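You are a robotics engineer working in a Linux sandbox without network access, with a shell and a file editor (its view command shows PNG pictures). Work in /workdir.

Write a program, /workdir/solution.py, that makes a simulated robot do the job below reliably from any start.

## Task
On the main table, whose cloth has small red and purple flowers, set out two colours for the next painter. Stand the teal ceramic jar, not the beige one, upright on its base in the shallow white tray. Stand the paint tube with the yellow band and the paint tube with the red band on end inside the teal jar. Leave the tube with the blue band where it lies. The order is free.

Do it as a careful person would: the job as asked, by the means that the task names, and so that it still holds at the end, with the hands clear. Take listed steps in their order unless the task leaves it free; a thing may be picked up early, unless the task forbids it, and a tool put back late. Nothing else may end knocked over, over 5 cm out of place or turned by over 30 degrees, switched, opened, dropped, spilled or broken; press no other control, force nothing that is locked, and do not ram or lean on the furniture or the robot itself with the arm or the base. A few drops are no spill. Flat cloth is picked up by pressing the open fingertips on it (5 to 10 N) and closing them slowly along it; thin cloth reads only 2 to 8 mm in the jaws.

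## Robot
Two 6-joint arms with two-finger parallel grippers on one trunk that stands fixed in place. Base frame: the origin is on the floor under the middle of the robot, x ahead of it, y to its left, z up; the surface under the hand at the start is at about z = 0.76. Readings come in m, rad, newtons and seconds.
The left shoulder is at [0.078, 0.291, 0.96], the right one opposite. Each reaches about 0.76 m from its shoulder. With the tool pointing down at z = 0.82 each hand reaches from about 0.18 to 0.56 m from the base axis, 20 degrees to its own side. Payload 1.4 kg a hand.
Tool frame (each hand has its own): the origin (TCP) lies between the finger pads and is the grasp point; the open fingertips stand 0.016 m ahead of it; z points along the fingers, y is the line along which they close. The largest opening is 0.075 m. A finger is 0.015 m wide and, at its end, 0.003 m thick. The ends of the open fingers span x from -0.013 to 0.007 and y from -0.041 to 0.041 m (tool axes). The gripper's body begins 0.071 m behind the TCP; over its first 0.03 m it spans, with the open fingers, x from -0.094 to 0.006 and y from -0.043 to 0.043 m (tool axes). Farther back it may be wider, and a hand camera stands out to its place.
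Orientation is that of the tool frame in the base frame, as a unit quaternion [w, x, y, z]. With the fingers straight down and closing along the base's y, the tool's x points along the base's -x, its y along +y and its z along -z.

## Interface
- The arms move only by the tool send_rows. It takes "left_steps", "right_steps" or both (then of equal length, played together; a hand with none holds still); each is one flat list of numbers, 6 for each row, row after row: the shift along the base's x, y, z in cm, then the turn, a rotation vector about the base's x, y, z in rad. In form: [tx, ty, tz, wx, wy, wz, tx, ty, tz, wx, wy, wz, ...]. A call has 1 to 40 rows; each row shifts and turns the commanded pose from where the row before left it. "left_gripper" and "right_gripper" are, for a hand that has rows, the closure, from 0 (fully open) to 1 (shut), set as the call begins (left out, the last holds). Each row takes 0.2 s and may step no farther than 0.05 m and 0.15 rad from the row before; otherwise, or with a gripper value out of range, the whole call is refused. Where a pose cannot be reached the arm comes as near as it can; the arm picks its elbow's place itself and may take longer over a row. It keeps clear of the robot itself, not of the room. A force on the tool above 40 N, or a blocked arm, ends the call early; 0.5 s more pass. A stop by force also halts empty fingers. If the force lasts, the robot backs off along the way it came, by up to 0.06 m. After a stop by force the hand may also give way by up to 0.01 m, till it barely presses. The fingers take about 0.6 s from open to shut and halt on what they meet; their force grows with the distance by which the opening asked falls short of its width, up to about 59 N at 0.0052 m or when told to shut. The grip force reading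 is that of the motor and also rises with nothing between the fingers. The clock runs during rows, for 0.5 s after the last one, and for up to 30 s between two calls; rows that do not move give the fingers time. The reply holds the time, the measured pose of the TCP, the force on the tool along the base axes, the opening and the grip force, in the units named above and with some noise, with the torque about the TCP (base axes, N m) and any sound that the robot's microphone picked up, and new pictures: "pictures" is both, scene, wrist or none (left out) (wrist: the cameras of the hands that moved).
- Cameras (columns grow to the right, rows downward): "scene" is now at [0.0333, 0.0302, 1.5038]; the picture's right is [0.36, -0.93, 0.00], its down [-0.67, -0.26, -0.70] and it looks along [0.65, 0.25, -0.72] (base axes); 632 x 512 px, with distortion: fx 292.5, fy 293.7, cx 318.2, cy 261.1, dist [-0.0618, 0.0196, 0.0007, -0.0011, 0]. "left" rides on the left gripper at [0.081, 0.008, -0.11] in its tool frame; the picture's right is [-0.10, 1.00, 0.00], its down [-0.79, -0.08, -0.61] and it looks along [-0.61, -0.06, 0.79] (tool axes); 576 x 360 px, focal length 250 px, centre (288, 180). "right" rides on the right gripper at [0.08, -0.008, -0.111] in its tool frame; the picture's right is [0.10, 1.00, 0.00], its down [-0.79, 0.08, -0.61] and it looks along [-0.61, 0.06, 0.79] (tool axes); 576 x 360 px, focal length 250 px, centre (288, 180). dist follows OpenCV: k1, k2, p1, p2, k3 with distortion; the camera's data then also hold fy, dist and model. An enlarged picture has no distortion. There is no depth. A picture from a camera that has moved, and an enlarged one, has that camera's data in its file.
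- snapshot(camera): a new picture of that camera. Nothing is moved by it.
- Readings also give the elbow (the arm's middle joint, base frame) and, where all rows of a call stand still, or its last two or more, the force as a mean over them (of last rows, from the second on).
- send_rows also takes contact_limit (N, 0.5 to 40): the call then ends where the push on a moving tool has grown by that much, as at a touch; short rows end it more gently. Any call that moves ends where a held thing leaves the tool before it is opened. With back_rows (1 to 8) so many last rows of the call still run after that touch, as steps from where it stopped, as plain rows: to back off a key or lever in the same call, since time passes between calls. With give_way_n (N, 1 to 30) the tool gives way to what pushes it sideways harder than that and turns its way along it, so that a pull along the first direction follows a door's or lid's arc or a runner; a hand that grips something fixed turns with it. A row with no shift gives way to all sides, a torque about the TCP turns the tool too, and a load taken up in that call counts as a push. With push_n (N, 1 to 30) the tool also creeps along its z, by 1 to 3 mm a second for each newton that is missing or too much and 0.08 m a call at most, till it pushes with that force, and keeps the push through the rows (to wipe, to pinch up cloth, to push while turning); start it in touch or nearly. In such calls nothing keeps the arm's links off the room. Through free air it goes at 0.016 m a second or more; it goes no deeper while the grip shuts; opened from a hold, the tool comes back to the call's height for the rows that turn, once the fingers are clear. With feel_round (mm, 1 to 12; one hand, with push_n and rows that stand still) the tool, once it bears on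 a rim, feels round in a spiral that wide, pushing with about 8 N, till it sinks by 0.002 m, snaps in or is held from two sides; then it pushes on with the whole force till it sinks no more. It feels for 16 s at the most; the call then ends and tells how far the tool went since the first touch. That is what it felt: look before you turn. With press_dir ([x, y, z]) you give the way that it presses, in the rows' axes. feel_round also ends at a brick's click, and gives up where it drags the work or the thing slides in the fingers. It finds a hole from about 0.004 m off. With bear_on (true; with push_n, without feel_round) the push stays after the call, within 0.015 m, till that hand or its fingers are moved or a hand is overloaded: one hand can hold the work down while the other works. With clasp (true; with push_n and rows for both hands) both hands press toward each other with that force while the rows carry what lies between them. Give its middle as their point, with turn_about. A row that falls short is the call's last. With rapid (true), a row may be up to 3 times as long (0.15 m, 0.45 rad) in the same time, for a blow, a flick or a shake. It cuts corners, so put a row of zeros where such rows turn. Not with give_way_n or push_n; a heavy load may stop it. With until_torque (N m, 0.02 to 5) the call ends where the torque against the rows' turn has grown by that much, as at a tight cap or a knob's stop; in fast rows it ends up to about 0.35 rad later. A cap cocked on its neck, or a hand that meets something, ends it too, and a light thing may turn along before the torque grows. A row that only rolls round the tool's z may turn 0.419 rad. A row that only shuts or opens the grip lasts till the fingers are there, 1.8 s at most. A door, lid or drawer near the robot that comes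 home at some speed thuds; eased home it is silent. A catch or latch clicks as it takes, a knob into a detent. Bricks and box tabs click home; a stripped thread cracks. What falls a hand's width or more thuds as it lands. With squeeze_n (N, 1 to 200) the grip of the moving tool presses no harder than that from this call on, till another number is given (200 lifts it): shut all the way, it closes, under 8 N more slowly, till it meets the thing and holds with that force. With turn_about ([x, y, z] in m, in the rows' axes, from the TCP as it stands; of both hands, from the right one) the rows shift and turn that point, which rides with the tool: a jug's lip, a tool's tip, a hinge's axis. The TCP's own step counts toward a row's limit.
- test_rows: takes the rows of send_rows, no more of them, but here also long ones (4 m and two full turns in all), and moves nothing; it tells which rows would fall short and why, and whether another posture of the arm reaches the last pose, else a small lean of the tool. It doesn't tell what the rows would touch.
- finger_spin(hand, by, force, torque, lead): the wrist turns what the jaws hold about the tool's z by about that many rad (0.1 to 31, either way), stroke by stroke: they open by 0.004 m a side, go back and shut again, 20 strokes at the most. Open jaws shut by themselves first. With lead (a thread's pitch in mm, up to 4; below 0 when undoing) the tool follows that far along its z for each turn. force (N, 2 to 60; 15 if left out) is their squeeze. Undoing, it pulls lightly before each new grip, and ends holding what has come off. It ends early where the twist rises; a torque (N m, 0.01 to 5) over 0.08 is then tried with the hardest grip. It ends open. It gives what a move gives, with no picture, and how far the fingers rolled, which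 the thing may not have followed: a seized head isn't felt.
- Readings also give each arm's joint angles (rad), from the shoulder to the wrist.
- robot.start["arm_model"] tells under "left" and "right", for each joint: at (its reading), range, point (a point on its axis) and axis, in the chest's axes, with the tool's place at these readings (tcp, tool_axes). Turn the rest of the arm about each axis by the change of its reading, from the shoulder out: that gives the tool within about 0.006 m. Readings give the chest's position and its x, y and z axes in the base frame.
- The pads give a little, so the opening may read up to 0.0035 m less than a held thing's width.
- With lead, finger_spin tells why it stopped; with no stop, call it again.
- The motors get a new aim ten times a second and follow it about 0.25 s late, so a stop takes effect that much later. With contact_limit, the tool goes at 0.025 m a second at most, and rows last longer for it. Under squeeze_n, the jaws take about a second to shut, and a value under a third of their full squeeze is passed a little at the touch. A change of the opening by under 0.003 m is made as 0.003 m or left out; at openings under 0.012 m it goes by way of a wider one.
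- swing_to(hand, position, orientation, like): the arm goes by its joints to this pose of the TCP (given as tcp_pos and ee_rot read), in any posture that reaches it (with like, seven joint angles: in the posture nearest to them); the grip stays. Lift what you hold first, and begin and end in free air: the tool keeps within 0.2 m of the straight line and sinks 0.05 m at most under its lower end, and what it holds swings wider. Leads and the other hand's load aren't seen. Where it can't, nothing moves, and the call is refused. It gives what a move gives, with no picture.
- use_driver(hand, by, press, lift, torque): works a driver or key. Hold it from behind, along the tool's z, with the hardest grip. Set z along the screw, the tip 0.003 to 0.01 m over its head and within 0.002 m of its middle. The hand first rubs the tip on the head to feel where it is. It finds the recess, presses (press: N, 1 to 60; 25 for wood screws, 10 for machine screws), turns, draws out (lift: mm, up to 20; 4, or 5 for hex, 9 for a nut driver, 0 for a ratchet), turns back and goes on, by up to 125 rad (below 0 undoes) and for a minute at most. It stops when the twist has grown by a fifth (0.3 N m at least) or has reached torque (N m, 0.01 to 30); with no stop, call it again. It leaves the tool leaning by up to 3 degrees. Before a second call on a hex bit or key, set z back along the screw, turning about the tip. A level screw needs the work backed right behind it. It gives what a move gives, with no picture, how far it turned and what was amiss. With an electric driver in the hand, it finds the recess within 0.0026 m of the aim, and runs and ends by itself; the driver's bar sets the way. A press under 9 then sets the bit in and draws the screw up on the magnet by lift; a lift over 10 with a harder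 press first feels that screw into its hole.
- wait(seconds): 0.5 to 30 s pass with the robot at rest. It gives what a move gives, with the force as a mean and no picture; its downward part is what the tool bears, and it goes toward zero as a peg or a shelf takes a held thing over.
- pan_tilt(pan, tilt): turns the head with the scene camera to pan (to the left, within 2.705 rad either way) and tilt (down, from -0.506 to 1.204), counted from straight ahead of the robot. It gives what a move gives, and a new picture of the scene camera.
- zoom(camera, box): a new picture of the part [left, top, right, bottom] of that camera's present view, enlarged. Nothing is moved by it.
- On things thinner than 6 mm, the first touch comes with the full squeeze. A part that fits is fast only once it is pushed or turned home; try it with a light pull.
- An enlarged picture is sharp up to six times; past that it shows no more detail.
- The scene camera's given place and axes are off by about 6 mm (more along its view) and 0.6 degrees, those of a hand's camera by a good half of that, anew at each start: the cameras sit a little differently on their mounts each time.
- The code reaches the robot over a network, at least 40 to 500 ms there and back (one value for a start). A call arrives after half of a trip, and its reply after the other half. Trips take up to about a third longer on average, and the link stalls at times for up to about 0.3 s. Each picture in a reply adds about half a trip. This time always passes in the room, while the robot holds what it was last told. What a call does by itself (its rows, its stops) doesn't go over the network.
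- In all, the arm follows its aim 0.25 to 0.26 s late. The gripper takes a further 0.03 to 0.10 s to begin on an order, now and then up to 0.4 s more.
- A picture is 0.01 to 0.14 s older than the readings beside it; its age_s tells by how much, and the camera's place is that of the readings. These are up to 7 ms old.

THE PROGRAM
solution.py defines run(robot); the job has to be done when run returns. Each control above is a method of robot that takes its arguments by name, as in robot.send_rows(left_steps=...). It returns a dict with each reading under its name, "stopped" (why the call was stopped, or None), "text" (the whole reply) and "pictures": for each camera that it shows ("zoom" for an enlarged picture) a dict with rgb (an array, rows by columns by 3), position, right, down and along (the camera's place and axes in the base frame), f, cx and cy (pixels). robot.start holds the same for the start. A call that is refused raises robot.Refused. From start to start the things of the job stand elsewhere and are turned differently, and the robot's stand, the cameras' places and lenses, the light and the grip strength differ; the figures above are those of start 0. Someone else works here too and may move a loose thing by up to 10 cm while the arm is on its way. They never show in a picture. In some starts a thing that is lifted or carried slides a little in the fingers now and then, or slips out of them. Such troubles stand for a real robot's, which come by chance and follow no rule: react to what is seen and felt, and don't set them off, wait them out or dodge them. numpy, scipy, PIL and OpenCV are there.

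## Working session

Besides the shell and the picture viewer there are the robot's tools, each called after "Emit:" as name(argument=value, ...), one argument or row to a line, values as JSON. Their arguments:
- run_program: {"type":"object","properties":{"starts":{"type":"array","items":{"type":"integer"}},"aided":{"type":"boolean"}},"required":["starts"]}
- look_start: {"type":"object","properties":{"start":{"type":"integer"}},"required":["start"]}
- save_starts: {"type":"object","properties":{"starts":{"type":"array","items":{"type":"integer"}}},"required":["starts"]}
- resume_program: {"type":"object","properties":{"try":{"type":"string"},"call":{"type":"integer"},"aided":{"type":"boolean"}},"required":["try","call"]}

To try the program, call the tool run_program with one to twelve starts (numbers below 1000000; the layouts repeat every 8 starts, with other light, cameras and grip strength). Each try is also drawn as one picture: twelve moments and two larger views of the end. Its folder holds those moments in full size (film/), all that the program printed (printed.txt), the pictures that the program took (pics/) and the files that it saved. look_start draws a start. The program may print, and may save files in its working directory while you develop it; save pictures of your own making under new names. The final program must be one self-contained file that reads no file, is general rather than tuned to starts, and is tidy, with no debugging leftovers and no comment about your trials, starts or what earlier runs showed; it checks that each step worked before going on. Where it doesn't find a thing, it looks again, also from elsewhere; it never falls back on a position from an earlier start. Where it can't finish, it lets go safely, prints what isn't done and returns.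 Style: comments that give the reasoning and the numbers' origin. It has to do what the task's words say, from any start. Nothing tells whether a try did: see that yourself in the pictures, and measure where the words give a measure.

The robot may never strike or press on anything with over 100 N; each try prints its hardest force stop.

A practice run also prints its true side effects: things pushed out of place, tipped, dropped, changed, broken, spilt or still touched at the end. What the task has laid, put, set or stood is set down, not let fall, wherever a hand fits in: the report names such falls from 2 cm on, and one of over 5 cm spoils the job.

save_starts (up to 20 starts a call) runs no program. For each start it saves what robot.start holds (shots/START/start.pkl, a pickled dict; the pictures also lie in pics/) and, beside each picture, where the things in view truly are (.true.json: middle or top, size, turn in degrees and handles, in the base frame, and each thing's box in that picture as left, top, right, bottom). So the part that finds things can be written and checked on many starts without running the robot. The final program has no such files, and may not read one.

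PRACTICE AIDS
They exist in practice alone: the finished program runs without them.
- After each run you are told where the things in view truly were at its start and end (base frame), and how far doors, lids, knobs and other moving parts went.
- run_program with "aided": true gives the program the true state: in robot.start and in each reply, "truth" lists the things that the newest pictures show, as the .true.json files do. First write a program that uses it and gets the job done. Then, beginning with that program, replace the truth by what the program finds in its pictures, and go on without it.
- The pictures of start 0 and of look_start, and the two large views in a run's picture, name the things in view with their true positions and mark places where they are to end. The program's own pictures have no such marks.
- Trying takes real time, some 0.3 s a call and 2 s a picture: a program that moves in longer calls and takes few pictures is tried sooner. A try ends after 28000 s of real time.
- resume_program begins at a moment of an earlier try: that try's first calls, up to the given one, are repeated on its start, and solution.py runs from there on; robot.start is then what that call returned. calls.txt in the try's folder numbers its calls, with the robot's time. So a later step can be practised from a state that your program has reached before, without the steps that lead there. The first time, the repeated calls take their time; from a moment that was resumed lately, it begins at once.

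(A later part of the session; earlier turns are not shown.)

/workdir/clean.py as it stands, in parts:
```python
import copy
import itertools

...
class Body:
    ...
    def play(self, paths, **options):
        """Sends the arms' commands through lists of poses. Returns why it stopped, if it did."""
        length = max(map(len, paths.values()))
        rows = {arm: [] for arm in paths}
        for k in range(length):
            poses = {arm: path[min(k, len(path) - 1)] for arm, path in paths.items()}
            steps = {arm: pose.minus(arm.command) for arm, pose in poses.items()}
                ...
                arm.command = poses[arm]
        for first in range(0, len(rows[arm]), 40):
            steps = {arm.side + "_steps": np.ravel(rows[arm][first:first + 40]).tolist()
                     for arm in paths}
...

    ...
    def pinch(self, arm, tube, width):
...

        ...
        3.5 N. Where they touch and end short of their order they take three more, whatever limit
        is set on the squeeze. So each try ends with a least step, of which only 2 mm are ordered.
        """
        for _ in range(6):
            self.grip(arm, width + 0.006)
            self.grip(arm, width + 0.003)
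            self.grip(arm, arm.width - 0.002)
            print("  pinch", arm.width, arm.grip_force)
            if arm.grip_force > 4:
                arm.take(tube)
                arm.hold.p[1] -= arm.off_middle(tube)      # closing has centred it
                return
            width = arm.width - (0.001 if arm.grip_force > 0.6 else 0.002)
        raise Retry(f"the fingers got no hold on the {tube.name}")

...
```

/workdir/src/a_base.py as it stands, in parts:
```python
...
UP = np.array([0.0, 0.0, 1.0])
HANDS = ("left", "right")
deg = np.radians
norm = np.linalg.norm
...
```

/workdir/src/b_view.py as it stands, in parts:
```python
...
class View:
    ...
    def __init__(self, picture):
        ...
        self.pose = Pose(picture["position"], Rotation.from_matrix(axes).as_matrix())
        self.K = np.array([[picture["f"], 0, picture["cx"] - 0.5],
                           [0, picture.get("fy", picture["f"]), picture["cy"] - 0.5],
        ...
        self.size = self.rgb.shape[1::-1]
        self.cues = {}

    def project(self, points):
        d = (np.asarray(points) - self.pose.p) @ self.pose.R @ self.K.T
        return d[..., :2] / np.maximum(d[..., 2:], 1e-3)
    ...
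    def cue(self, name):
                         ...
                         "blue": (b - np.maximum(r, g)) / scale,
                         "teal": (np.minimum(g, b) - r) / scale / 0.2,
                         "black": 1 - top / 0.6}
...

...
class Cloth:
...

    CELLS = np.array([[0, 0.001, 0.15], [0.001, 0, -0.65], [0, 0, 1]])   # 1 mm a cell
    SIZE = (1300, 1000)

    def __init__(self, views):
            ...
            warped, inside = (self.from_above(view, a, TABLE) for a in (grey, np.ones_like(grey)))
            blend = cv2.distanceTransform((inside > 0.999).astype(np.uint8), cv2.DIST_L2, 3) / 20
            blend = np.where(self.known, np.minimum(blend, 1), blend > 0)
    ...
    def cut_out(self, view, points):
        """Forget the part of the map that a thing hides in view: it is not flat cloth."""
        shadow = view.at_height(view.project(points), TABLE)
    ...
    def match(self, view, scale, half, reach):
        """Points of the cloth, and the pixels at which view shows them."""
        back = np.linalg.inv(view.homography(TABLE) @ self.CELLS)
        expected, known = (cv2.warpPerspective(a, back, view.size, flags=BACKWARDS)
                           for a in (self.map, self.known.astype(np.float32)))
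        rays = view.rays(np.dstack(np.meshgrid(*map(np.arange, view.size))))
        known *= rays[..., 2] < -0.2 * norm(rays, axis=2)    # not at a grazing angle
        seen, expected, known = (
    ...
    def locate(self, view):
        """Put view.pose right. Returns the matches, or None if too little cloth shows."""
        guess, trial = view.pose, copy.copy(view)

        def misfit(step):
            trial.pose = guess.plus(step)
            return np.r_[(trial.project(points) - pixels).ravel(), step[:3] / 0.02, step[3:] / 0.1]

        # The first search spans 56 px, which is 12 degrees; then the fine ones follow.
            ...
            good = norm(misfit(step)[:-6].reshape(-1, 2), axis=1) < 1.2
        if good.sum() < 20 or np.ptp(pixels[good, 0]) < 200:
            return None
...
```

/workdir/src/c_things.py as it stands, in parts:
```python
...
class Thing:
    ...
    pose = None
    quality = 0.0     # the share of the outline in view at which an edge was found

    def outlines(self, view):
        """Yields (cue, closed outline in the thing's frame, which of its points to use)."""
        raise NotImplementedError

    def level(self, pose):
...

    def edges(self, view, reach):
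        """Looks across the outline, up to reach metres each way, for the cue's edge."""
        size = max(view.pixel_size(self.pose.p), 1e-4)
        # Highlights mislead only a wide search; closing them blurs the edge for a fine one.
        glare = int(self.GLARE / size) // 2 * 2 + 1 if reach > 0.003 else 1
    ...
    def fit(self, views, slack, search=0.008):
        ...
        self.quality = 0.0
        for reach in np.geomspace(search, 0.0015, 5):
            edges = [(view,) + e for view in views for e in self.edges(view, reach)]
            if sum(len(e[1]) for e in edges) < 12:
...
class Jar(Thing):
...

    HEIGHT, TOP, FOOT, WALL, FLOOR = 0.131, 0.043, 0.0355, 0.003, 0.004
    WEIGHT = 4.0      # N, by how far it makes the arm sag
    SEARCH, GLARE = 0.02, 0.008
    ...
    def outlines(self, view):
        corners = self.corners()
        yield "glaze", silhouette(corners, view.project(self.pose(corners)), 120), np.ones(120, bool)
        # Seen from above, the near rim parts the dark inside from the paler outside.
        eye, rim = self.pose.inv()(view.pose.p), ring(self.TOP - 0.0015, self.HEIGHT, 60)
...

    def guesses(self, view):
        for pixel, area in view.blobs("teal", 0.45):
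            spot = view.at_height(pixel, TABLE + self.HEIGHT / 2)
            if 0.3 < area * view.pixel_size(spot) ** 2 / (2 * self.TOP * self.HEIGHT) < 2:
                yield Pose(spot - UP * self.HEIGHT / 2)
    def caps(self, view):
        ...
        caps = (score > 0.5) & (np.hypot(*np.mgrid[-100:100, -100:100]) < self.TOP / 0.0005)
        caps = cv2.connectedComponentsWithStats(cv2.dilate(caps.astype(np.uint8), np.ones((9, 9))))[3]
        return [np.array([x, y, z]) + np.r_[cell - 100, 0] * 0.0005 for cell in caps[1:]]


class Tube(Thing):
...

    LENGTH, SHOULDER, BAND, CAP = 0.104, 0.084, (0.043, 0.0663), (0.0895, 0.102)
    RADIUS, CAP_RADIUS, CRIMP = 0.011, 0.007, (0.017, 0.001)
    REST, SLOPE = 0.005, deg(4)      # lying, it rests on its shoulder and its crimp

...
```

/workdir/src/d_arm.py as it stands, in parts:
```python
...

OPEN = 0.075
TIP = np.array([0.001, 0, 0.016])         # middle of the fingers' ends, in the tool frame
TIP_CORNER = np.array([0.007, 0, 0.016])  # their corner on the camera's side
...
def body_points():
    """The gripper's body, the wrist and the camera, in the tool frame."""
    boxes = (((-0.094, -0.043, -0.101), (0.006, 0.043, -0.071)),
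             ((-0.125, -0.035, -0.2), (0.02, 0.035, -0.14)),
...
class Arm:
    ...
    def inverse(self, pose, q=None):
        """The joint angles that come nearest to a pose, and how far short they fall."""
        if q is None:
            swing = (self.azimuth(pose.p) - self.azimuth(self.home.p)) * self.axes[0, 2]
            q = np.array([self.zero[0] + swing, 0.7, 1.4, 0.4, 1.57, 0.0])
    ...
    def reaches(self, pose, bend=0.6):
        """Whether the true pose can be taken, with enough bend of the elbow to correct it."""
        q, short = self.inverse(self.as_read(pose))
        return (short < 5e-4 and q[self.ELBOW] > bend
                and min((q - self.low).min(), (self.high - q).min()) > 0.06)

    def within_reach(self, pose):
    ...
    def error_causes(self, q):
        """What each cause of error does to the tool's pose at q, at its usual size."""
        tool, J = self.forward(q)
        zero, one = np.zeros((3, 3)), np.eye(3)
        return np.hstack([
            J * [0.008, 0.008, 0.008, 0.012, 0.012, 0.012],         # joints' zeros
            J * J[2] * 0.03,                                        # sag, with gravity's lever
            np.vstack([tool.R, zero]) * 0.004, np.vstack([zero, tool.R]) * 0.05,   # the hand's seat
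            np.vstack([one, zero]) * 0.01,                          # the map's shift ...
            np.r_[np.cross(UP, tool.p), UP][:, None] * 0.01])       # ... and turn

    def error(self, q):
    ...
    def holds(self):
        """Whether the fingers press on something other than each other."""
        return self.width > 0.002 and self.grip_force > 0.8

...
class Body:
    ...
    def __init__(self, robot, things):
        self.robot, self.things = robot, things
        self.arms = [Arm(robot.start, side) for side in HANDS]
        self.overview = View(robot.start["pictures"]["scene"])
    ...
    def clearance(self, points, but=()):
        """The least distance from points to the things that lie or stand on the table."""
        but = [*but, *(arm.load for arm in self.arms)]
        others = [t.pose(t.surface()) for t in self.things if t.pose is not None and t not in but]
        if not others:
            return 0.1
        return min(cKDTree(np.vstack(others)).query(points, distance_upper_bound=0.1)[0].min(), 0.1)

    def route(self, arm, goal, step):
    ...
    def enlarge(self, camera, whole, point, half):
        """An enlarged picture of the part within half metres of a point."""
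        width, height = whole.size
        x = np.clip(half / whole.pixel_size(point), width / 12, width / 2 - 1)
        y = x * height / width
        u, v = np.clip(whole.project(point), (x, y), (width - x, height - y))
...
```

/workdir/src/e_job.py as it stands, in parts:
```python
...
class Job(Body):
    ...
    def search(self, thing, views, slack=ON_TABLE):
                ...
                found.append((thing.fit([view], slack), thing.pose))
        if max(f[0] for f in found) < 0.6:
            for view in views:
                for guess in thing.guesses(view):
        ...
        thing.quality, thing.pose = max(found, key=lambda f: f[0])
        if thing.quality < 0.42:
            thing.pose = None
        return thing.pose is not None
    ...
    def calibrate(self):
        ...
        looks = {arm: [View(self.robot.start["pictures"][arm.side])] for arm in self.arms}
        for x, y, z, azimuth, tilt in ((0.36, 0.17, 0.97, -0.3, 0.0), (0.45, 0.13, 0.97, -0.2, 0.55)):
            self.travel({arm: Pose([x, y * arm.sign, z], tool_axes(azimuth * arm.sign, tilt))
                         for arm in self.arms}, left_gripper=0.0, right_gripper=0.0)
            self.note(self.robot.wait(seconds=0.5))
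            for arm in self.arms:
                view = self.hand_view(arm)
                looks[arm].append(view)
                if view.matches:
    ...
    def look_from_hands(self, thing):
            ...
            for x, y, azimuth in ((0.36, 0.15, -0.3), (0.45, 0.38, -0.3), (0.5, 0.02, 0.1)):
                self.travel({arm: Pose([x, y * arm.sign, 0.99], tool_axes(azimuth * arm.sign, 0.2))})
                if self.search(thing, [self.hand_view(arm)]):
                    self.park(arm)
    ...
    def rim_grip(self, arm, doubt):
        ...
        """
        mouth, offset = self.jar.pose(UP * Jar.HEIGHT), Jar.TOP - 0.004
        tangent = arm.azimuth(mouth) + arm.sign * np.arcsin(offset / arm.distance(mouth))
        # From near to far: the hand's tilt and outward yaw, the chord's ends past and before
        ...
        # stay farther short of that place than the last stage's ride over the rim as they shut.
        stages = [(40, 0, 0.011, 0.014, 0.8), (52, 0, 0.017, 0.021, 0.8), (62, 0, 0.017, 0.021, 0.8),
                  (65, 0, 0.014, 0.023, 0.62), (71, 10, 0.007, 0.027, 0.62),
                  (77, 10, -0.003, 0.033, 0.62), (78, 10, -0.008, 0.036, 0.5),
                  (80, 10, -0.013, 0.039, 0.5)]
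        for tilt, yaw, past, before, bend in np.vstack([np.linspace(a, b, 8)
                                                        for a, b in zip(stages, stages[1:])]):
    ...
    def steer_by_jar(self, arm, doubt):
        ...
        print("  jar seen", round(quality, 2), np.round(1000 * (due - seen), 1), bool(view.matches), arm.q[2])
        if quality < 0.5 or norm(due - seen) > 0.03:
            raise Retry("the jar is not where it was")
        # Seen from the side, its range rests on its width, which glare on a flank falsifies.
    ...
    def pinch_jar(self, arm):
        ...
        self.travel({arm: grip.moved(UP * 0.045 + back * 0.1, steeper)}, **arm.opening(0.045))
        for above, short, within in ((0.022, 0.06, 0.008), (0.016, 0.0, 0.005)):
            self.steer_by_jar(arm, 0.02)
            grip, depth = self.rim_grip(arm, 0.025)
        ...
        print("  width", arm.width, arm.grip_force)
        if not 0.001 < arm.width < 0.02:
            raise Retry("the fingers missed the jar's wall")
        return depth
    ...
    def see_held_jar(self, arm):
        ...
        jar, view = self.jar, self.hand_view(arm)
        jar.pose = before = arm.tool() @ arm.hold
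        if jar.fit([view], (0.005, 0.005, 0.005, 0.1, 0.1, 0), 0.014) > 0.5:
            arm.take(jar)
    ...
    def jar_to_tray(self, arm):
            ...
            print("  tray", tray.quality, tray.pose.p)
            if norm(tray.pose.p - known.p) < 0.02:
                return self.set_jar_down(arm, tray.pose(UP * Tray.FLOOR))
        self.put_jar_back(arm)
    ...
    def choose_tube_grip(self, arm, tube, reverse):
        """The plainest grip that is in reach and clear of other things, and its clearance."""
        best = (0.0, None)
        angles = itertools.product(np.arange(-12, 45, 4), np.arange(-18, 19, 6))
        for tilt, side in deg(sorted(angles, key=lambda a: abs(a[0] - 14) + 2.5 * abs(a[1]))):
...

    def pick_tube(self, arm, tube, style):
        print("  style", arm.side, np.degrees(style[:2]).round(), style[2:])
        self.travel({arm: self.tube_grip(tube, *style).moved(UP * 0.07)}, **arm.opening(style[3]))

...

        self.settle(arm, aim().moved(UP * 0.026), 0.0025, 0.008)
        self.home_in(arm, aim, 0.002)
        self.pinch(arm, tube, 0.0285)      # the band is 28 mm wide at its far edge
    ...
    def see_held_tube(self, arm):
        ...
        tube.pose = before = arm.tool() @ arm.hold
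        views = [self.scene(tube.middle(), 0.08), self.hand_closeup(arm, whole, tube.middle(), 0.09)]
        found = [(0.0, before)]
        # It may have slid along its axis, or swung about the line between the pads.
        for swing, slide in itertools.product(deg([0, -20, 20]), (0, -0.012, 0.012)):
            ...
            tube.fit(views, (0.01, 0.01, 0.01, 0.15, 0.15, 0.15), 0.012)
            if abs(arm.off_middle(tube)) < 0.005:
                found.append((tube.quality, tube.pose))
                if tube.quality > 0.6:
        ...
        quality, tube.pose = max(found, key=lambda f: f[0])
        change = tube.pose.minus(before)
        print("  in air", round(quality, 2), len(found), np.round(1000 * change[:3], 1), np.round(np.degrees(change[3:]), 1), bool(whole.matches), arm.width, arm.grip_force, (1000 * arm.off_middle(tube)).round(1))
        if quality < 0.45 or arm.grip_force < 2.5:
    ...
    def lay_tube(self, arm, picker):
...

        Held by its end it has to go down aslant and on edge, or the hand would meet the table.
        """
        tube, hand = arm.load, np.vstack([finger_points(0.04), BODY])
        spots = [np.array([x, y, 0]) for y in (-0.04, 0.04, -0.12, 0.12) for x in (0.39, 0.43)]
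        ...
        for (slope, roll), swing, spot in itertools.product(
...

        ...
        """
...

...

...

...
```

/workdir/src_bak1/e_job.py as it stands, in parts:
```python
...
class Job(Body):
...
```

```bash
cd /workdir && grep -n 'print(' src/[a-e]_*.py | cut -c1-170; python3 -m pyflakes --version; python3 -m flake8 --version; python3 -m pylint --version; python3 --version
```

```text
src/d_arm.py:218:        print("  mount", self.side, np.round(shift * 1000, 1))
src/d_arm.py:258:                print("  stopped", reply["stopped"] or "out of reach")
src/d_arm.py:295:        print("  route", arm.side, lift, np.round([gaps[0], min(gaps), gaps[-1]], 3))
src/d_arm.py:312:                print("  anchored", (1000 * lead).round())
src/d_arm.py:344:            print("  off", (1000 * (arm.tool().p - goal.p)).round(1))
src/d_arm.py:390:            print("  pinch", arm.width, arm.grip_force)
src/d_arm.py:426:            print("  guess", arm.side, (1000 * (view.pose @ arm.mount.inv()).minus(arm.tool())).round())
src/e_job.py:73:        print("  survey", *[f"{t.name[:3]} {(1000*t.middle()).round()} {np.degrees(bearing(t.pose.R[:,0])):.0f} {t.quality:.2f};" for t in self.things if 
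src/e_job.py:124:        print("  scene", np.degrees(x[:2]).round(2), round(scale, 4), len(shots))
src/e_job.py:160:        print("  peek", round(jar.quality, 2), [(1000 * (c - jar.pose.p)[:2]).round() for c in jar.caps(view)])
src/e_job.py:192:        print("  tilt", round(tilt), round(past, 4), round(bend, 2), depth.round(4), norm(nearer.p - grip.p).round(3))
src/e_job.py:204:        print("  jar seen", round(quality, 2), np.round(1000 * (due - seen), 1), bool(view.matches), arm.q[2])
src/e_job.py:230:            print("  miss", (1000 * miss).round(1))
src/e_job.py:234:        print("  width", arm.width, arm.grip_force)
src/e_job.py:253:        print("  held", round(jar.quality, 2), (1000 * jar.pose.minus(before)).round(), arm.width)
src/e_job.py:258:        print("  head", round(jar.quality, 2), (1000 * jar.pose.minus(before)).round(), jar.pose.p, jar.pose.R[:, 2])
src/e_job.py:273:        print("  down", (1000 * arm.tool().minus(goal)).round())
src/e_job.py:298:            print("  tray", tray.quality, tray.pose.p)
src/e_job.py:351:        print("  style", arm.side, np.degrees(style[:2]).round(), style[2:])
src/e_job.py:357:            print("  tube seen", round(quality, 2), np.round(1000 * (tube.middle() - before), 1), bool(whole.matches))
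src/e_job.py:388:        print("  in air", round(quality, 2), len(found), np.round(1000 * change[:3], 1), np.round(np.degrees(change[3:]), 1), bool(whole.matches), arm.wi
src/e_job.py:416:        print("  lay", np.degrees([slope, roll, swing]).round(), spot)
src/e_job.py:448:            print("  hands", flip, gap)
src/e_job.py:461:                    print("  offer", np.degrees([rake, slope]).round(), flip, swing, x, y)
src/e_job.py:478:            print("  foot", (1000 * (tube.pose.p - offered.p)).round(1))
src/e_job.py:490:            print("  cap", round(tube.quality, 2), (1000 * (tube.pose.p - leaning.p)).round(1), bool(whole.matches))
src/e_job.py:540:        print("  aim", np.degrees(lean).round(1), (1000 * shift).round(), round(1000 * excess.max(1).min() + 3, 1))
src/e_job.py:551:            print("  jar", round(quality, 2), (1000 * (jar.pose.p - known.p)).round(1), bool(view.matches))
src/e_job.py:555:            print("  miss", self.settle(arm, self.into_jar(arm, height), within, 0.008, tries=3), arm.q[2])
src/e_job.py:557:        print("  foot", (1000 * ((arm.tool() @ arm.hold).p - jar.pose.p)).round(1))
src/e_job.py:558:        print("  hold", (1000 * arm.hold([Tube.SHOULDER, 0, 0])).round(1), arm.hold.R[:, 0])
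src/e_job.py:636:            print("  recover", arm.side, arm.load and arm.load.name, arm.width, arm.grip_force, arm.tool().p)
src/e_job.py:680:                print("Setback:", trouble)
src/e_job.py:689:            print("Done: the teal jar stands in the tray, with both tubes in it.")
src/e_job.py:694:        print("Not done:", "; ".join(undone) or "the last check of the jar")
Python 3.13.15
python3.13: No module named pyflakes
python3.13: No module named flake8
python3.13: No module named pylint
```

```bash
cd /workdir && rm -rf src_bak6 && cp -r src src_bak6 && python3 - <<'EOF'
def sub(path, a, b):
    s=open(path).read(); assert s.count(a)==1,(path,a,s.count(a)); open(path,'w').write(s.replace(a,b))
A,B,C,D,E=['src/'+n for n in ('a_base.py','b_view.py','c_things.py','d_arm.py','e_job.py')]

sub(A,'import copy\n','''"""Stands the teal jar in the white tray, and the yellow and the red paint tube in the jar.

Seeing.  Models of the things are fitted to colour edges in the pictures. The arms' readings
are off by millimetres and degrees, so the head's camera maps the flowered cloth, and the
hands' cameras find their true poses on that map.

The jar is wider than the fingers open, so it is carried by its wall, pinched at the rim.

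A tube is shorter than the jar is deep, and a hand fits in only fingers first. So one hand
picks the tube off the cloth, and the other takes it over by its shoulder and lowers it.

Each step begins with a new look at the table. That checks the step before, and lets the job
go on from wherever a thing has slipped or been moved to.

Lengths are in metres, angles in radians, and poses in the base frame unless said otherwise.
"""

import copy
''')

# ---- arms
sub(D,'''        length = max(map(len, paths.values()))
        rows = {arm: [] for arm in paths}
        for k in range(length):
''','''        rows = {arm: [] for arm in paths}
        for k in range(max(map(len, paths.values()))):
''')
sub(D,'''        for first in range(0, len(rows[arm]), 40):
''','''        for first in range(0, max(map(len, rows.values())), 40):      # 40 rows a call
''')
sub(D,'''        is set on the squeeze. So each try ends with a least step, of which only 2 mm are ordered.
        """
        for _ in range(6):
''','''        is set on the squeeze. So each try ends with a least step, of which only 2 mm are ordered.
        """
        # The steps may straddle 4 N, so a little less will do as the tries go on.
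        for enough in np.linspace(4.2, 3.3, 10):
''')
sub(D,'''            if arm.grip_force > 4:
                arm.take(tube)''','''            if arm.grip_force > enough:
                arm.take(tube)''')
sub(D,'''            width = arm.width - (0.001 if arm.grip_force > 0.6 else 0.002)
''','''            touching = arm.grip_force > 0.6      # free fingers read less
            width = arm.width - 0.001 if touching else min(width, arm.width - 0.002)
''')

# ---- job
sub(E,'''        jar.pose = before = arm.tool() @ arm.hold
        if jar.fit([view], (0.005''','''        jar.pose = arm.tool() @ arm.hold
        if jar.fit([view], (0.005''')
sub(E,'''        print("  held", round(jar.quality, 2), (1000 * jar.pose.minus(before)).round(), arm.width)
        jar.pose = before = arm.tool() @ arm.hold
''','''        print("  held", round(jar.quality, 2), arm.width)
        jar.pose = arm.tool() @ arm.hold
''')
sub(E,'''round(jar.quality, 2), (1000 * jar.pose.minus(before)).round(), jar.pose.p,''','''round(jar.quality, 2), jar.pose.p,''')
sub(E,'''        change = tube.pose.minus(before)
        print("  in air", round(quality, 2), len(found), np.round(1000 * change[:3], 1), np.round(np.degrees(change[3:]), 1),''','''        print("  in air", round(quality, 2), len(found), np.round(1000 * tube.pose.minus(before)[:3], 1), np.round(np.degrees(tube.pose.minus(before)[3:]), 1),''')
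sub(E,'''            print("  miss", self.settle(arm, self.into_jar(arm, height), within, 0.008, tries=3), arm.q[2])
''','''            self.settle(arm, self.into_jar(arm, height), within, 0.008, tries=3)
''')
EOF
cat > mk.sh <<'EOF'
cd /workdir; cat src/[a-e]_*.py > clean.py
if [ "$1" = final ]; then grep -v '^ *print("  ' clean.py | sed -e :a -e '/^\n*$/{$d;N;ba' -e '}' > solution.py
else cat clean.py src/z_dev.py > solution.py
  if [ "$1" = resume ]; then echo "RESUME = ('$2', $3, ${4:-0})" >> solution.py; else echo "RESUME = None" >> solution.py; fi
  if [ -n "$EXTRA" ]; then cat $EXTRA >> solution.py; fi
fi; python3 -c "import solution"
EOF
bash mk.sh final; wc -l solution.py; awk 'length>100{print FILENAME": "FNR": "length}' solution.py
cat > lint.py <<'EOF'
import ast,collections,re
src=open('solution.py').read(); T=ast.parse(src)
for f in ast.walk(T):
    if isinstance(f,ast.FunctionDef):
        st={n.id for n in ast.walk(f) if isinstance(n,ast.Name) and isinstance(n.ctx,ast.Store)}|{a.arg for a in f.args.args}
        ld={n.id for n in ast.walk(f) if isinstance(n,ast.Name) and isinstance(n.ctx,ast.Load)}
        u=st-ld-{'_','self','cls'}
        if u: print('unused in',f.name,u)
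names=collections.Counter(re.findall(r'[A-Za-z_]\w*',re.sub(r'""".*?"""|#[^\n]*','',src,flags=re.S)))
for n in ast.walk(T):
    if isinstance(n,(ast.FunctionDef,ast.ClassDef)) and names[n.name]<2: print('never used',n.name)
    if isinstance(n,ast.Name) and isinstance(n.ctx,ast.Store) and names[n.id]<2: print('never used',n.id)
    if isinstance(n,ast.Attribute) and isinstance(n.ctx,ast.Store) and not any(isinstance(m,ast.Attribute) and m.attr==n.attr and isinstance(m.ctx,ast.Load) for m in ast.walk(T)): print('attr never read',n.attr)
    if isinstance(n,ast.alias) and names[n.asname or n.name.split('.')[0]]<2: print('import',n.name)
EOF
python3 lint.py; bash mk.sh
```

```text
1669 solution.py
solution.py: 376: 101
solution.py: 414: 102
solution.py: 1078: 102
solution.py: 1129: 101
solution.py: 1171: 101
solution.py: 1358: 101
solution.py: 1383: 102
solution.py: 1412: 102
solution.py: 1522: 104
unused in outlines {'view'}
never used __call__
never used __matmul__
never used WALL
never used LENGTH
```

```bash
cd /workdir && python3 - <<'EOF'
def sub(path, a, b):
    s=open(path).read(); assert s.count(a)==1,(path,a,s.count(a)); open(path,'w').write(s.replace(a,b))
A,B,C,D,E=['src/'+n for n in ('a_base.py','b_view.py','c_things.py','d_arm.py','e_job.py')]

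sub(A,'HANDS = ("left", "right")\n','')
sub(D,'for side in HANDS]','for side in ("left", "right")]')

# ---- pictures
sub(B,'''        self.K = np.array([[picture["f"]''','''        # OpenCV counts from the middle of the first pixel, the camera's data from its corner.
        self.K = np.array([[picture["f"]''')
sub(B,'''        self.cues = {}

    def project''','''        self.cues = {}
        self.matches = None      # the cloth's points and their pixels, once it is located by them

    def project''')
sub(B,'''"teal": (np.minimum(g, b) - r) / scale / 0.2,''','''"teal": (np.minimum(g, b) - r) / scale / 0.2,      # it is a dull colour''')
sub(B,'''    CELLS = np.array([[0, 0.001, 0.15], [0.001, 0, -0.65], [0, 0, 1]])   # 1 mm a cell
    SIZE = (1300, 1000)
''','''    # Cells of 1 mm, from 0.15 to 1.15 m ahead and 0.65 m to each side: what the hands can see.
    CELLS = np.array([[0, 0.001, 0.15], [0.001, 0, -0.65], [0, 0, 1]])
    SIZE = (1300, 1000)
''')
sub(B,'''            blend = cv2.distanceTransform(''','''            # Pictures fade into each other over 20 cells, so that seams make no false corners.
            blend = cv2.distanceTransform(''')
sub(B,'''        """Points of the cloth, and the pixels at which view shows them."""
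''','''        """Points of the cloth, and the pixels at which view shows them.

        In the picture shrunk by scale, patches that span half pixels each way are looked for
        up to reach pixels from where the map has them.
        """
''')
sub(B,'''        """Put view.pose right. Returns''','''        """Puts view.pose right. Returns''')
sub(B,'''        """Forget the part''','''        """Forgets the part''')
sub(B,'''        def misfit(step):
            trial.pose = guess.plus(step)
''','''        def misfit(step):
            # The readings' worst error, 2 cm and 6 degrees, counts like a pixel.
            trial.pose = guess.plus(step)
''')
sub(B,'''        if good.sum() < 20 or''','''        # A few matches, or some within a third of the picture, cannot tell a shift from a turn.
        if good.sum() < 20 or''')

# ---- things
sub(C,'''    quality = 0.0     # the share of the outline in view at which an edge was found
''','''    # The share of the outline in view at which an edge was found. A thing in plain sight has
    # 0.6 or more; less has to do where a hand hides part of it.
    quality = 0.0
''')
sub(C,'''        for reach in np.geomspace(search, 0.0015, 5):
''','''        # The search narrows to little more than a pixel of the head's pictures.
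        for reach in np.geomspace(search, 0.0015, 5):
''')
sub(C,'''    HEIGHT, TOP, FOOT, WALL, FLOOR = 0.131, 0.043, 0.0355, 0.003, 0.004
''','''    HEIGHT, FLOOR = 0.131, 0.004
    TOP, FOOT = 0.043, 0.0355      # outer radii
''')
sub(C,'''        yield "glaze", silhouette(corners, view.project(self.pose(corners)), 120), np.ones(120, bool)
''','''        outline = silhouette(corners, view.project(self.pose(corners)), 120)
        yield "glaze", outline, np.ones(120, bool)
''')
sub(C,'''    def guesses(self, view):
        for pixel, area in view.blobs("teal", 0.45):
''','''    def guesses(self, view):
        """Poses at the teal patches that are roughly as large as the jar."""
        for pixel, area in view.blobs("teal", 0.45):
''')
sub(C,'''        caps = cv2.connectedComponentsWithStats(cv2.dilate(caps.astype(np.uint8), np.ones((9, 9))))[3]
        return [np.array([x, y, z]) + np.r_[cell - 100, 0] * 0.0005 for cell in caps[1:]]
''','''        caps = cv2.dilate(caps.astype(np.uint8), np.ones((9, 9)))
        return [np.array([x, y, z]) + np.r_[cell - 100, 0] * 0.0005
                for cell in cv2.connectedComponentsWithStats(caps)[3][1:]]
''')
sub(C,'''    LENGTH, SHOULDER, BAND, CAP = 0.104, 0.084, (0.043, 0.0663), (0.0895, 0.102)
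    RADIUS, CAP_RADIUS, CRIMP = 0.011, 0.007, (0.017, 0.001)
''','''    BAND, SHOULDER, CAP = (0.043, 0.0663), 0.084, (0.0895, 0.102)      # places along x
    RADIUS, CAP_RADIUS = 0.011, 0.007
    CRIMP = (0.017, 0.001)           # half its width and thickness
''')
sub(C,'''    def outlines(self, view):
        near, far = (self.section(s) for s in self.BAND)
''','''    def outlines(self, view):
        """The side of the band that faces the camera, and the cap; white on white has no edge."""
        near, far = (self.section(s) for s in self.BAND)
''')
sub(C,'''    def guesses(self, view):
        # Points on the upper side''','''    def guesses(self, view):
        """Poses at band-sized patches of its colour that have a label and a cap in line."""
        # Points on the upper side''')
sub(C,'''    def edges(self, view, reach):
        points, outward = self.rim(25)
''','''    def edges(self, view, reach):
        """Looks across the rim for a line that is brighter than what lies 3 mm to each side."""
        points, outward = self.rim(25)
''')

# ---- arms
sub(D,'''OPEN = 0.075
''','''OPEN = 0.075                              # the largest opening; all three from the data sheet
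''')
sub(D,'''    """The gripper's body, the wrist and the camera, in the tool frame."""
''','''    """The gripper's body (data sheet), the wrist and the camera (pictures), in the tool frame."""
''')
sub(D,'''        if q is None:
            swing =''','''        if q is None:      # start from a middling posture that faces the pose
            swing =''')
sub(D,'''        """Whether the true pose can be taken, with enough bend of the elbow to correct it."""
''','''        """Whether the true pose can be taken, with enough bend of the elbow to correct it.

        The joints keep 0.06 rad from their ends, which is about what their readings are off.
        """
''')
sub(D,'''        """What each cause of error does to the tool's pose at q, at its usual size."""
''','''        """What each cause of error does to the tool's pose at q.

        Their sizes add up to the data sheet's "some millimetres and 2 to 6 degrees".
        """
''')
sub(D,'''            J * [0.008, 0.008, 0.008, 0.012, 0.012, 0.012],         # joints' zeros
            J * J[2] * 0.03,                                        # sag, with gravity's lever
            np.vstack([tool.R, zero]) * 0.004, np.vstack([zero, tool.R]) * 0.05,   # the hand's seat
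            np.vstack([one, zero]) * 0.01,                          # the map's shift ...
            np.r_[np.cross(UP, tool.p), UP][:, None] * 0.01])       # ... and turn
''','''            J * [0.008, 0.008, 0.008, 0.012, 0.012, 0.012],         # the joints' zeros
            J * J[2] * 0.03,                                        # sag, with gravity's lever
            np.vstack([tool.R, zero]) * 0.004,                      # the hand's shift ...
            np.vstack([zero, tool.R]) * 0.05,                       # ... and turn on the wrist
            np.vstack([one, zero]) * 0.01,                          # the map's shift ...
            np.r_[np.cross(UP, tool.p), UP][:, None] * 0.01])       # ... and turn
''')
sub(D,'''        """Whether the fingers press on something other than each other."""
''','''        """Whether the fingers press on something other than each other, beyond the noise."""
''')
sub(D,'''        """The least distance from points to the things that lie or stand on the table."""
        but = [*but, *(arm.load for arm in self.arms)]
        others = [t.pose(t.surface()) for t in self.things if t.pose is not None and t not in but]
        if not others:
            return 0.1
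        return min(cKDTree(np.vstack(others)).query(points, distance_upper_bound=0.1)[0].min(), 0.1)
''','''        """The least distance from points to the things on the table, up to 0.1 m."""
        but = [*but, *(arm.load for arm in self.arms)]
        others = [t.pose(t.surface()) for t in self.things if t.pose is not None and t not in but]
        if not others:
            return 0.1
        gaps, _ = cKDTree(np.vstack(others)).query(points, distance_upper_bound=0.1)
        return min(gaps.min(), 0.1)
''')
sub(D,'''        width, height = whole.size
        x = np.clip(half / whole.pixel_size(point), width / 12, width / 2 - 1)
''','''        width, height = whole.size
        x = np.clip(half / whole.pixel_size(point), width / 12, width / 2 - 1)    # six times at most
''')

# ---- job
sub(E,'''        if max(f[0] for f in found) < 0.6:
''','''        if max(f[0] for f in found) < 0.6:      # not plainly where it was: search everywhere
''')
sub(E,'''        if thing.quality < 0.42:
''','''        if thing.quality < 0.42:                # flowers and clutter give nearly so many edges
''')
sub(E,'''        for x, y, z, azimuth, tilt in ((0.36, 0.17, 0.97, -0.3, 0.0), (0.45, 0.13, 0.97, -0.2, 0.55)):
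            self.travel({arm: Pose([x, y * arm.sign, z], tool_axes(azimuth * arm.sign, tilt))
''','''        # Two postures like those of the work, well above the jar, with much cloth in sight.
        for x, y, azimuth, tilt in ((0.36, 0.17, -0.3, 0.0), (0.45, 0.13, -0.2, 0.55)):
            self.travel({arm: Pose([x, y * arm.sign, 0.97], tool_axes(azimuth * arm.sign, tilt))
''')
sub(E,'''                self.travel({arm: Pose([x, y * arm.sign, 0.99], tool_axes(azimuth * arm.sign, 0.2))})
''','''                R = tool_axes(azimuth * arm.sign, 0.2)
                self.travel({arm: Pose([x, y * arm.sign, 0.99], R)})
''')
sub(E,'''        mouth, offset = self.jar.pose(UP * Jar.HEIGHT), Jar.TOP - 0.004
''','''        mouth = self.jar.pose(UP * Jar.HEIGHT)
        offset = Jar.TOP - 0.004      # from the axis to the middle of the wall, along the chord
''')
sub(E,'''        stages = [(40, 0, 0.011, 0.014, 0.8), (52, 0, 0.017, 0.021, 0.8), (62, 0, 0.017, 0.021, 0.8),
                  (65, 0, 0.014, 0.023, 0.62), (71, 10, 0.007, 0.027, 0.62),
                  (77, 10, -0.003, 0.033, 0.62), (78, 10, -0.008, 0.036, 0.5),
                  (80, 10, -0.013, 0.039, 0.5)]
''','''        stages = [(40, 0, 0.011, 0.014, 0.8), (52, 0, 0.017, 0.021, 0.8),
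                  (62, 0, 0.017, 0.021, 0.8), (65, 0, 0.014, 0.023, 0.62),
                  (71, 10, 0.007, 0.027, 0.62), (77, 10, -0.003, 0.033, 0.62),
                  (78, 10, -0.008, 0.036, 0.5), (80, 10, -0.013, 0.039, 0.5)]
''')
sub(E,'''        if quality < 0.5 or norm(due - seen) > 0.03:
''','''        if quality < 0.5 or norm(due - seen) > 0.03:      # more than the readings can be off
''')
sub(E,'''        for above, short, within in ((0.022, 0.06, 0.008), (0.016, 0.0, 0.005)):
''','''        # It closes in with the tips above the rim, and each look leaves less doubt.
        for above, short, within in ((0.022, 0.06, 0.008), (0.016, 0.0, 0.005)):
''')
sub(E,'''        if not 0.001 < arm.width < 0.02:
''','''        if not 0.001 < arm.width < 0.02:      # the wall's curve holds them 2 to 11 mm apart
''')
sub(E,'''            if norm(tray.pose.p - known.p) < 0.02:
''','''            if norm(tray.pose.p - known.p) < 0.02:      # the foot has 24 mm to spare each side
''')
sub(E,'''        """The plainest grip that is in reach and clear of other things, and its clearance."""
        best = (0.0, None)
''','''        """The clearance and style of the plainest grip that is in reach and clear of things.

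        Leaning outward by 14 degrees the hand reaches well and still gets past the tube's axis.
        The openings leave 8 or, between close neighbours, 3 mm on each side of the band.
        """
        best = (0.0, None)
''')
sub(E,'''    def pick_tube(self, arm, tube, style):
''','''    def pick_tube(self, arm, tube, style):
        """Comes down on a lying tube, looking at it anew on the way, and lifts it."""
''')
sub(E,'''        self.settle(arm, aim().moved(UP * 0.026), 0.0025, 0.008)
''','''        self.settle(arm, aim().moved(UP * 0.026), 0.0025, 0.008)      # the tips just above it
''')
sub(E,'''        views = [self.scene(tube.middle(), 0.08), self.hand_closeup(arm, whole, tube.middle(), 0.09)]
''','''        views = [self.scene(tube.middle(), 0.08),
                 self.hand_closeup(arm, whole, tube.middle(), 0.09)]
''')
sub(E,'''            if abs(arm.off_middle(tube)) < 0.005:
''','''            if abs(arm.off_middle(tube)) < 0.005:      # a true fit lies between the pads
''')
sub(E,'''        Held by its end it has to go down aslant and on edge, or the hand would meet the table.
''','''        Held askew or by its end it has to go down aslant, or the hand would meet the table.
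''')
sub(E,'''        ways = [(slope, 0) for slope in range(-48, 49, 8)] + [*itertools.product((15, 30), (90, -90))]
''','''        ways = [(slope, 0) for slope in range(-48, 49, 8)]
        ways += itertools.product((15, 30), (90, -90))      # on edge
''')
sub(E,'''        """The pose, in the tube's frame, that holds it from the cap's end, 12 mm past the shoulder.

        One finger is under the tube and one on top; flip (1 or -1) tells which.
        """
''','''        """The pose, in the tube's frame, that holds it from the cap's end by its shoulder.

        One finger is under the tube and one on top; flip (1 or -1) tells which. Their tips go
        12 mm past the shoulder, about as far as they are wide, unless they stop short of that.
        """
''')
sub(E,'''        return Pose([Tube.SHOULDER - 0.012 + short, 0, CRADLE / 2 - Tube.RADIUS - 0.001] - R @ TIP, R)
''','''        tips = [Tube.SHOULDER - 0.012 + short, 0, CRADLE / 2 - Tube.RADIUS - 0.001]
        return Pose(tips - R @ TIP, R)
''')
sub(E,'''            for slope, swing, x, y in itertools.product(deg([28, 36])''','''            # The slope keeps the taker's wrist off the table; both arms reach these spots easily.
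            for slope, swing, x, y in itertools.product(deg([28, 36])''')
sub(E,'''        self.travel({taker: leaning @''','''        # The tips stop 40 mm and then 8 mm before the cap, with 5 mm to spare on each side.
        self.travel({taker: leaning @''')
sub(E,'''        lean, shift = 0.0, np.zeros(3)
        for _ in range(3):
''','''        lean, shift = 0.0, np.zeros(3)
        # Shift the hand to where it is clearest of the wall, then lean the foot back to its place.
        for _ in range(3):
''')
sub(E,'''    def insert(self, arm):
        tube, jar = arm.load, self.jar
''','''    def insert(self, arm):
        """Lowers the held tube into the jar by stages, each aimed by a new look, and lets go."""
        tube, jar = arm.load, self.jar
''')
sub(E,'''        for height, within in ((Jar.HEIGHT + 0.008, 0.006), (0.07, 0.003), (0.04, 0.002), (GAP, 0.003)):
            known = jar.pose
''','''        for height, within in ((Jar.HEIGHT + 0.008, 0.006), (0.07, 0.003), (0.04, 0.002),
                               (GAP, 0.003)):
            known = jar.pose
            # Lower down, the jar hides the tube.
''')
sub(E,'''        self.hand_view(arm)
        print("  foot", (1000 * ((arm.tool()''','''        self.hand_view(arm)      # the way out starts from the hand's true place
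        print("  foot", (1000 * ((arm.tool()''')
sub(E,'''        by_its_end = holder.hold.R[2, 0] < -0.7
''','''        by_its_end = holder.hold.R[2, 0] < -0.7      # the cap points up the fingers
''')
sub(E,'''            elif arm.load and norm((tool - self.jar.pose.p)[:2]) < Jar.TOP:
''','''            elif arm.load and norm((tool - self.jar.pose.p)[:2]) < Jar.TOP:      # in the jar
''')
EOF
sed -i 's/for s in HANDS/for s in ("left","right")/' t60.py
bash mk.sh final; wc -l solution.py; awk 'length>100{print FILENAME": "FNR": "length": "$0}' solution.py; python3 lint.py; grep -n "self.matches\|\.matches" solution.py | cut -c1-120
```

```text
1716 solution.py
solution.py: 1000: 101:         x = np.clip(half / whole.pixel_size(point), width / 12, width / 2 - 1)    # six times at most
unused in outlines {'view'}
never used __call__
never used __matmul__
121:        self.matches = None      # the cloth's points and their pixels, once it is located by them
1014:        view.matches = self.cloth.locate(view)
1015:        if view.matches:
1114:                if view.matches:
1128:                rays = (view.matches[0] - eye) @ turn([x[0], x[1], 0]).T
1130:                gaps.append((view.project(points) - view.matches[1]).ravel())
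1231:        if not view.matches:
1382:            if abs(slide) < 0.004 and whole.matches:
```

```bash
cd /workdir && python3 - <<'EOF'
def sub(path, a, b):
    s=open(path).read(); assert s.count(a)==1,(path,a,s.count(a)); open(path,'w').write(s.replace(a,b))
D,E='src/d_arm.py','src/e_job.py'
sub(D,'''width / 2 - 1)    # six times at most
''','''width / 2 - 1)
''')
sub(D,'''        """An enlarged picture of the part within half metres of a point."""
''','''        """A picture of the part within half metres of a point, enlarged six times at the most."""
''')
sub(E,'''before the cap, with 5 mm to spare on each side.''','''before the cap; over 5 mm off, they would strike it.''')
EOF
bash mk.sh final; awk 'length>100{print FILENAME": "FNR": "length": "$0}' solution.py; cp solution.py final_candidate1.py; bash mk.sh; tail -1 solution.py
```

```text
RESUME = None
```

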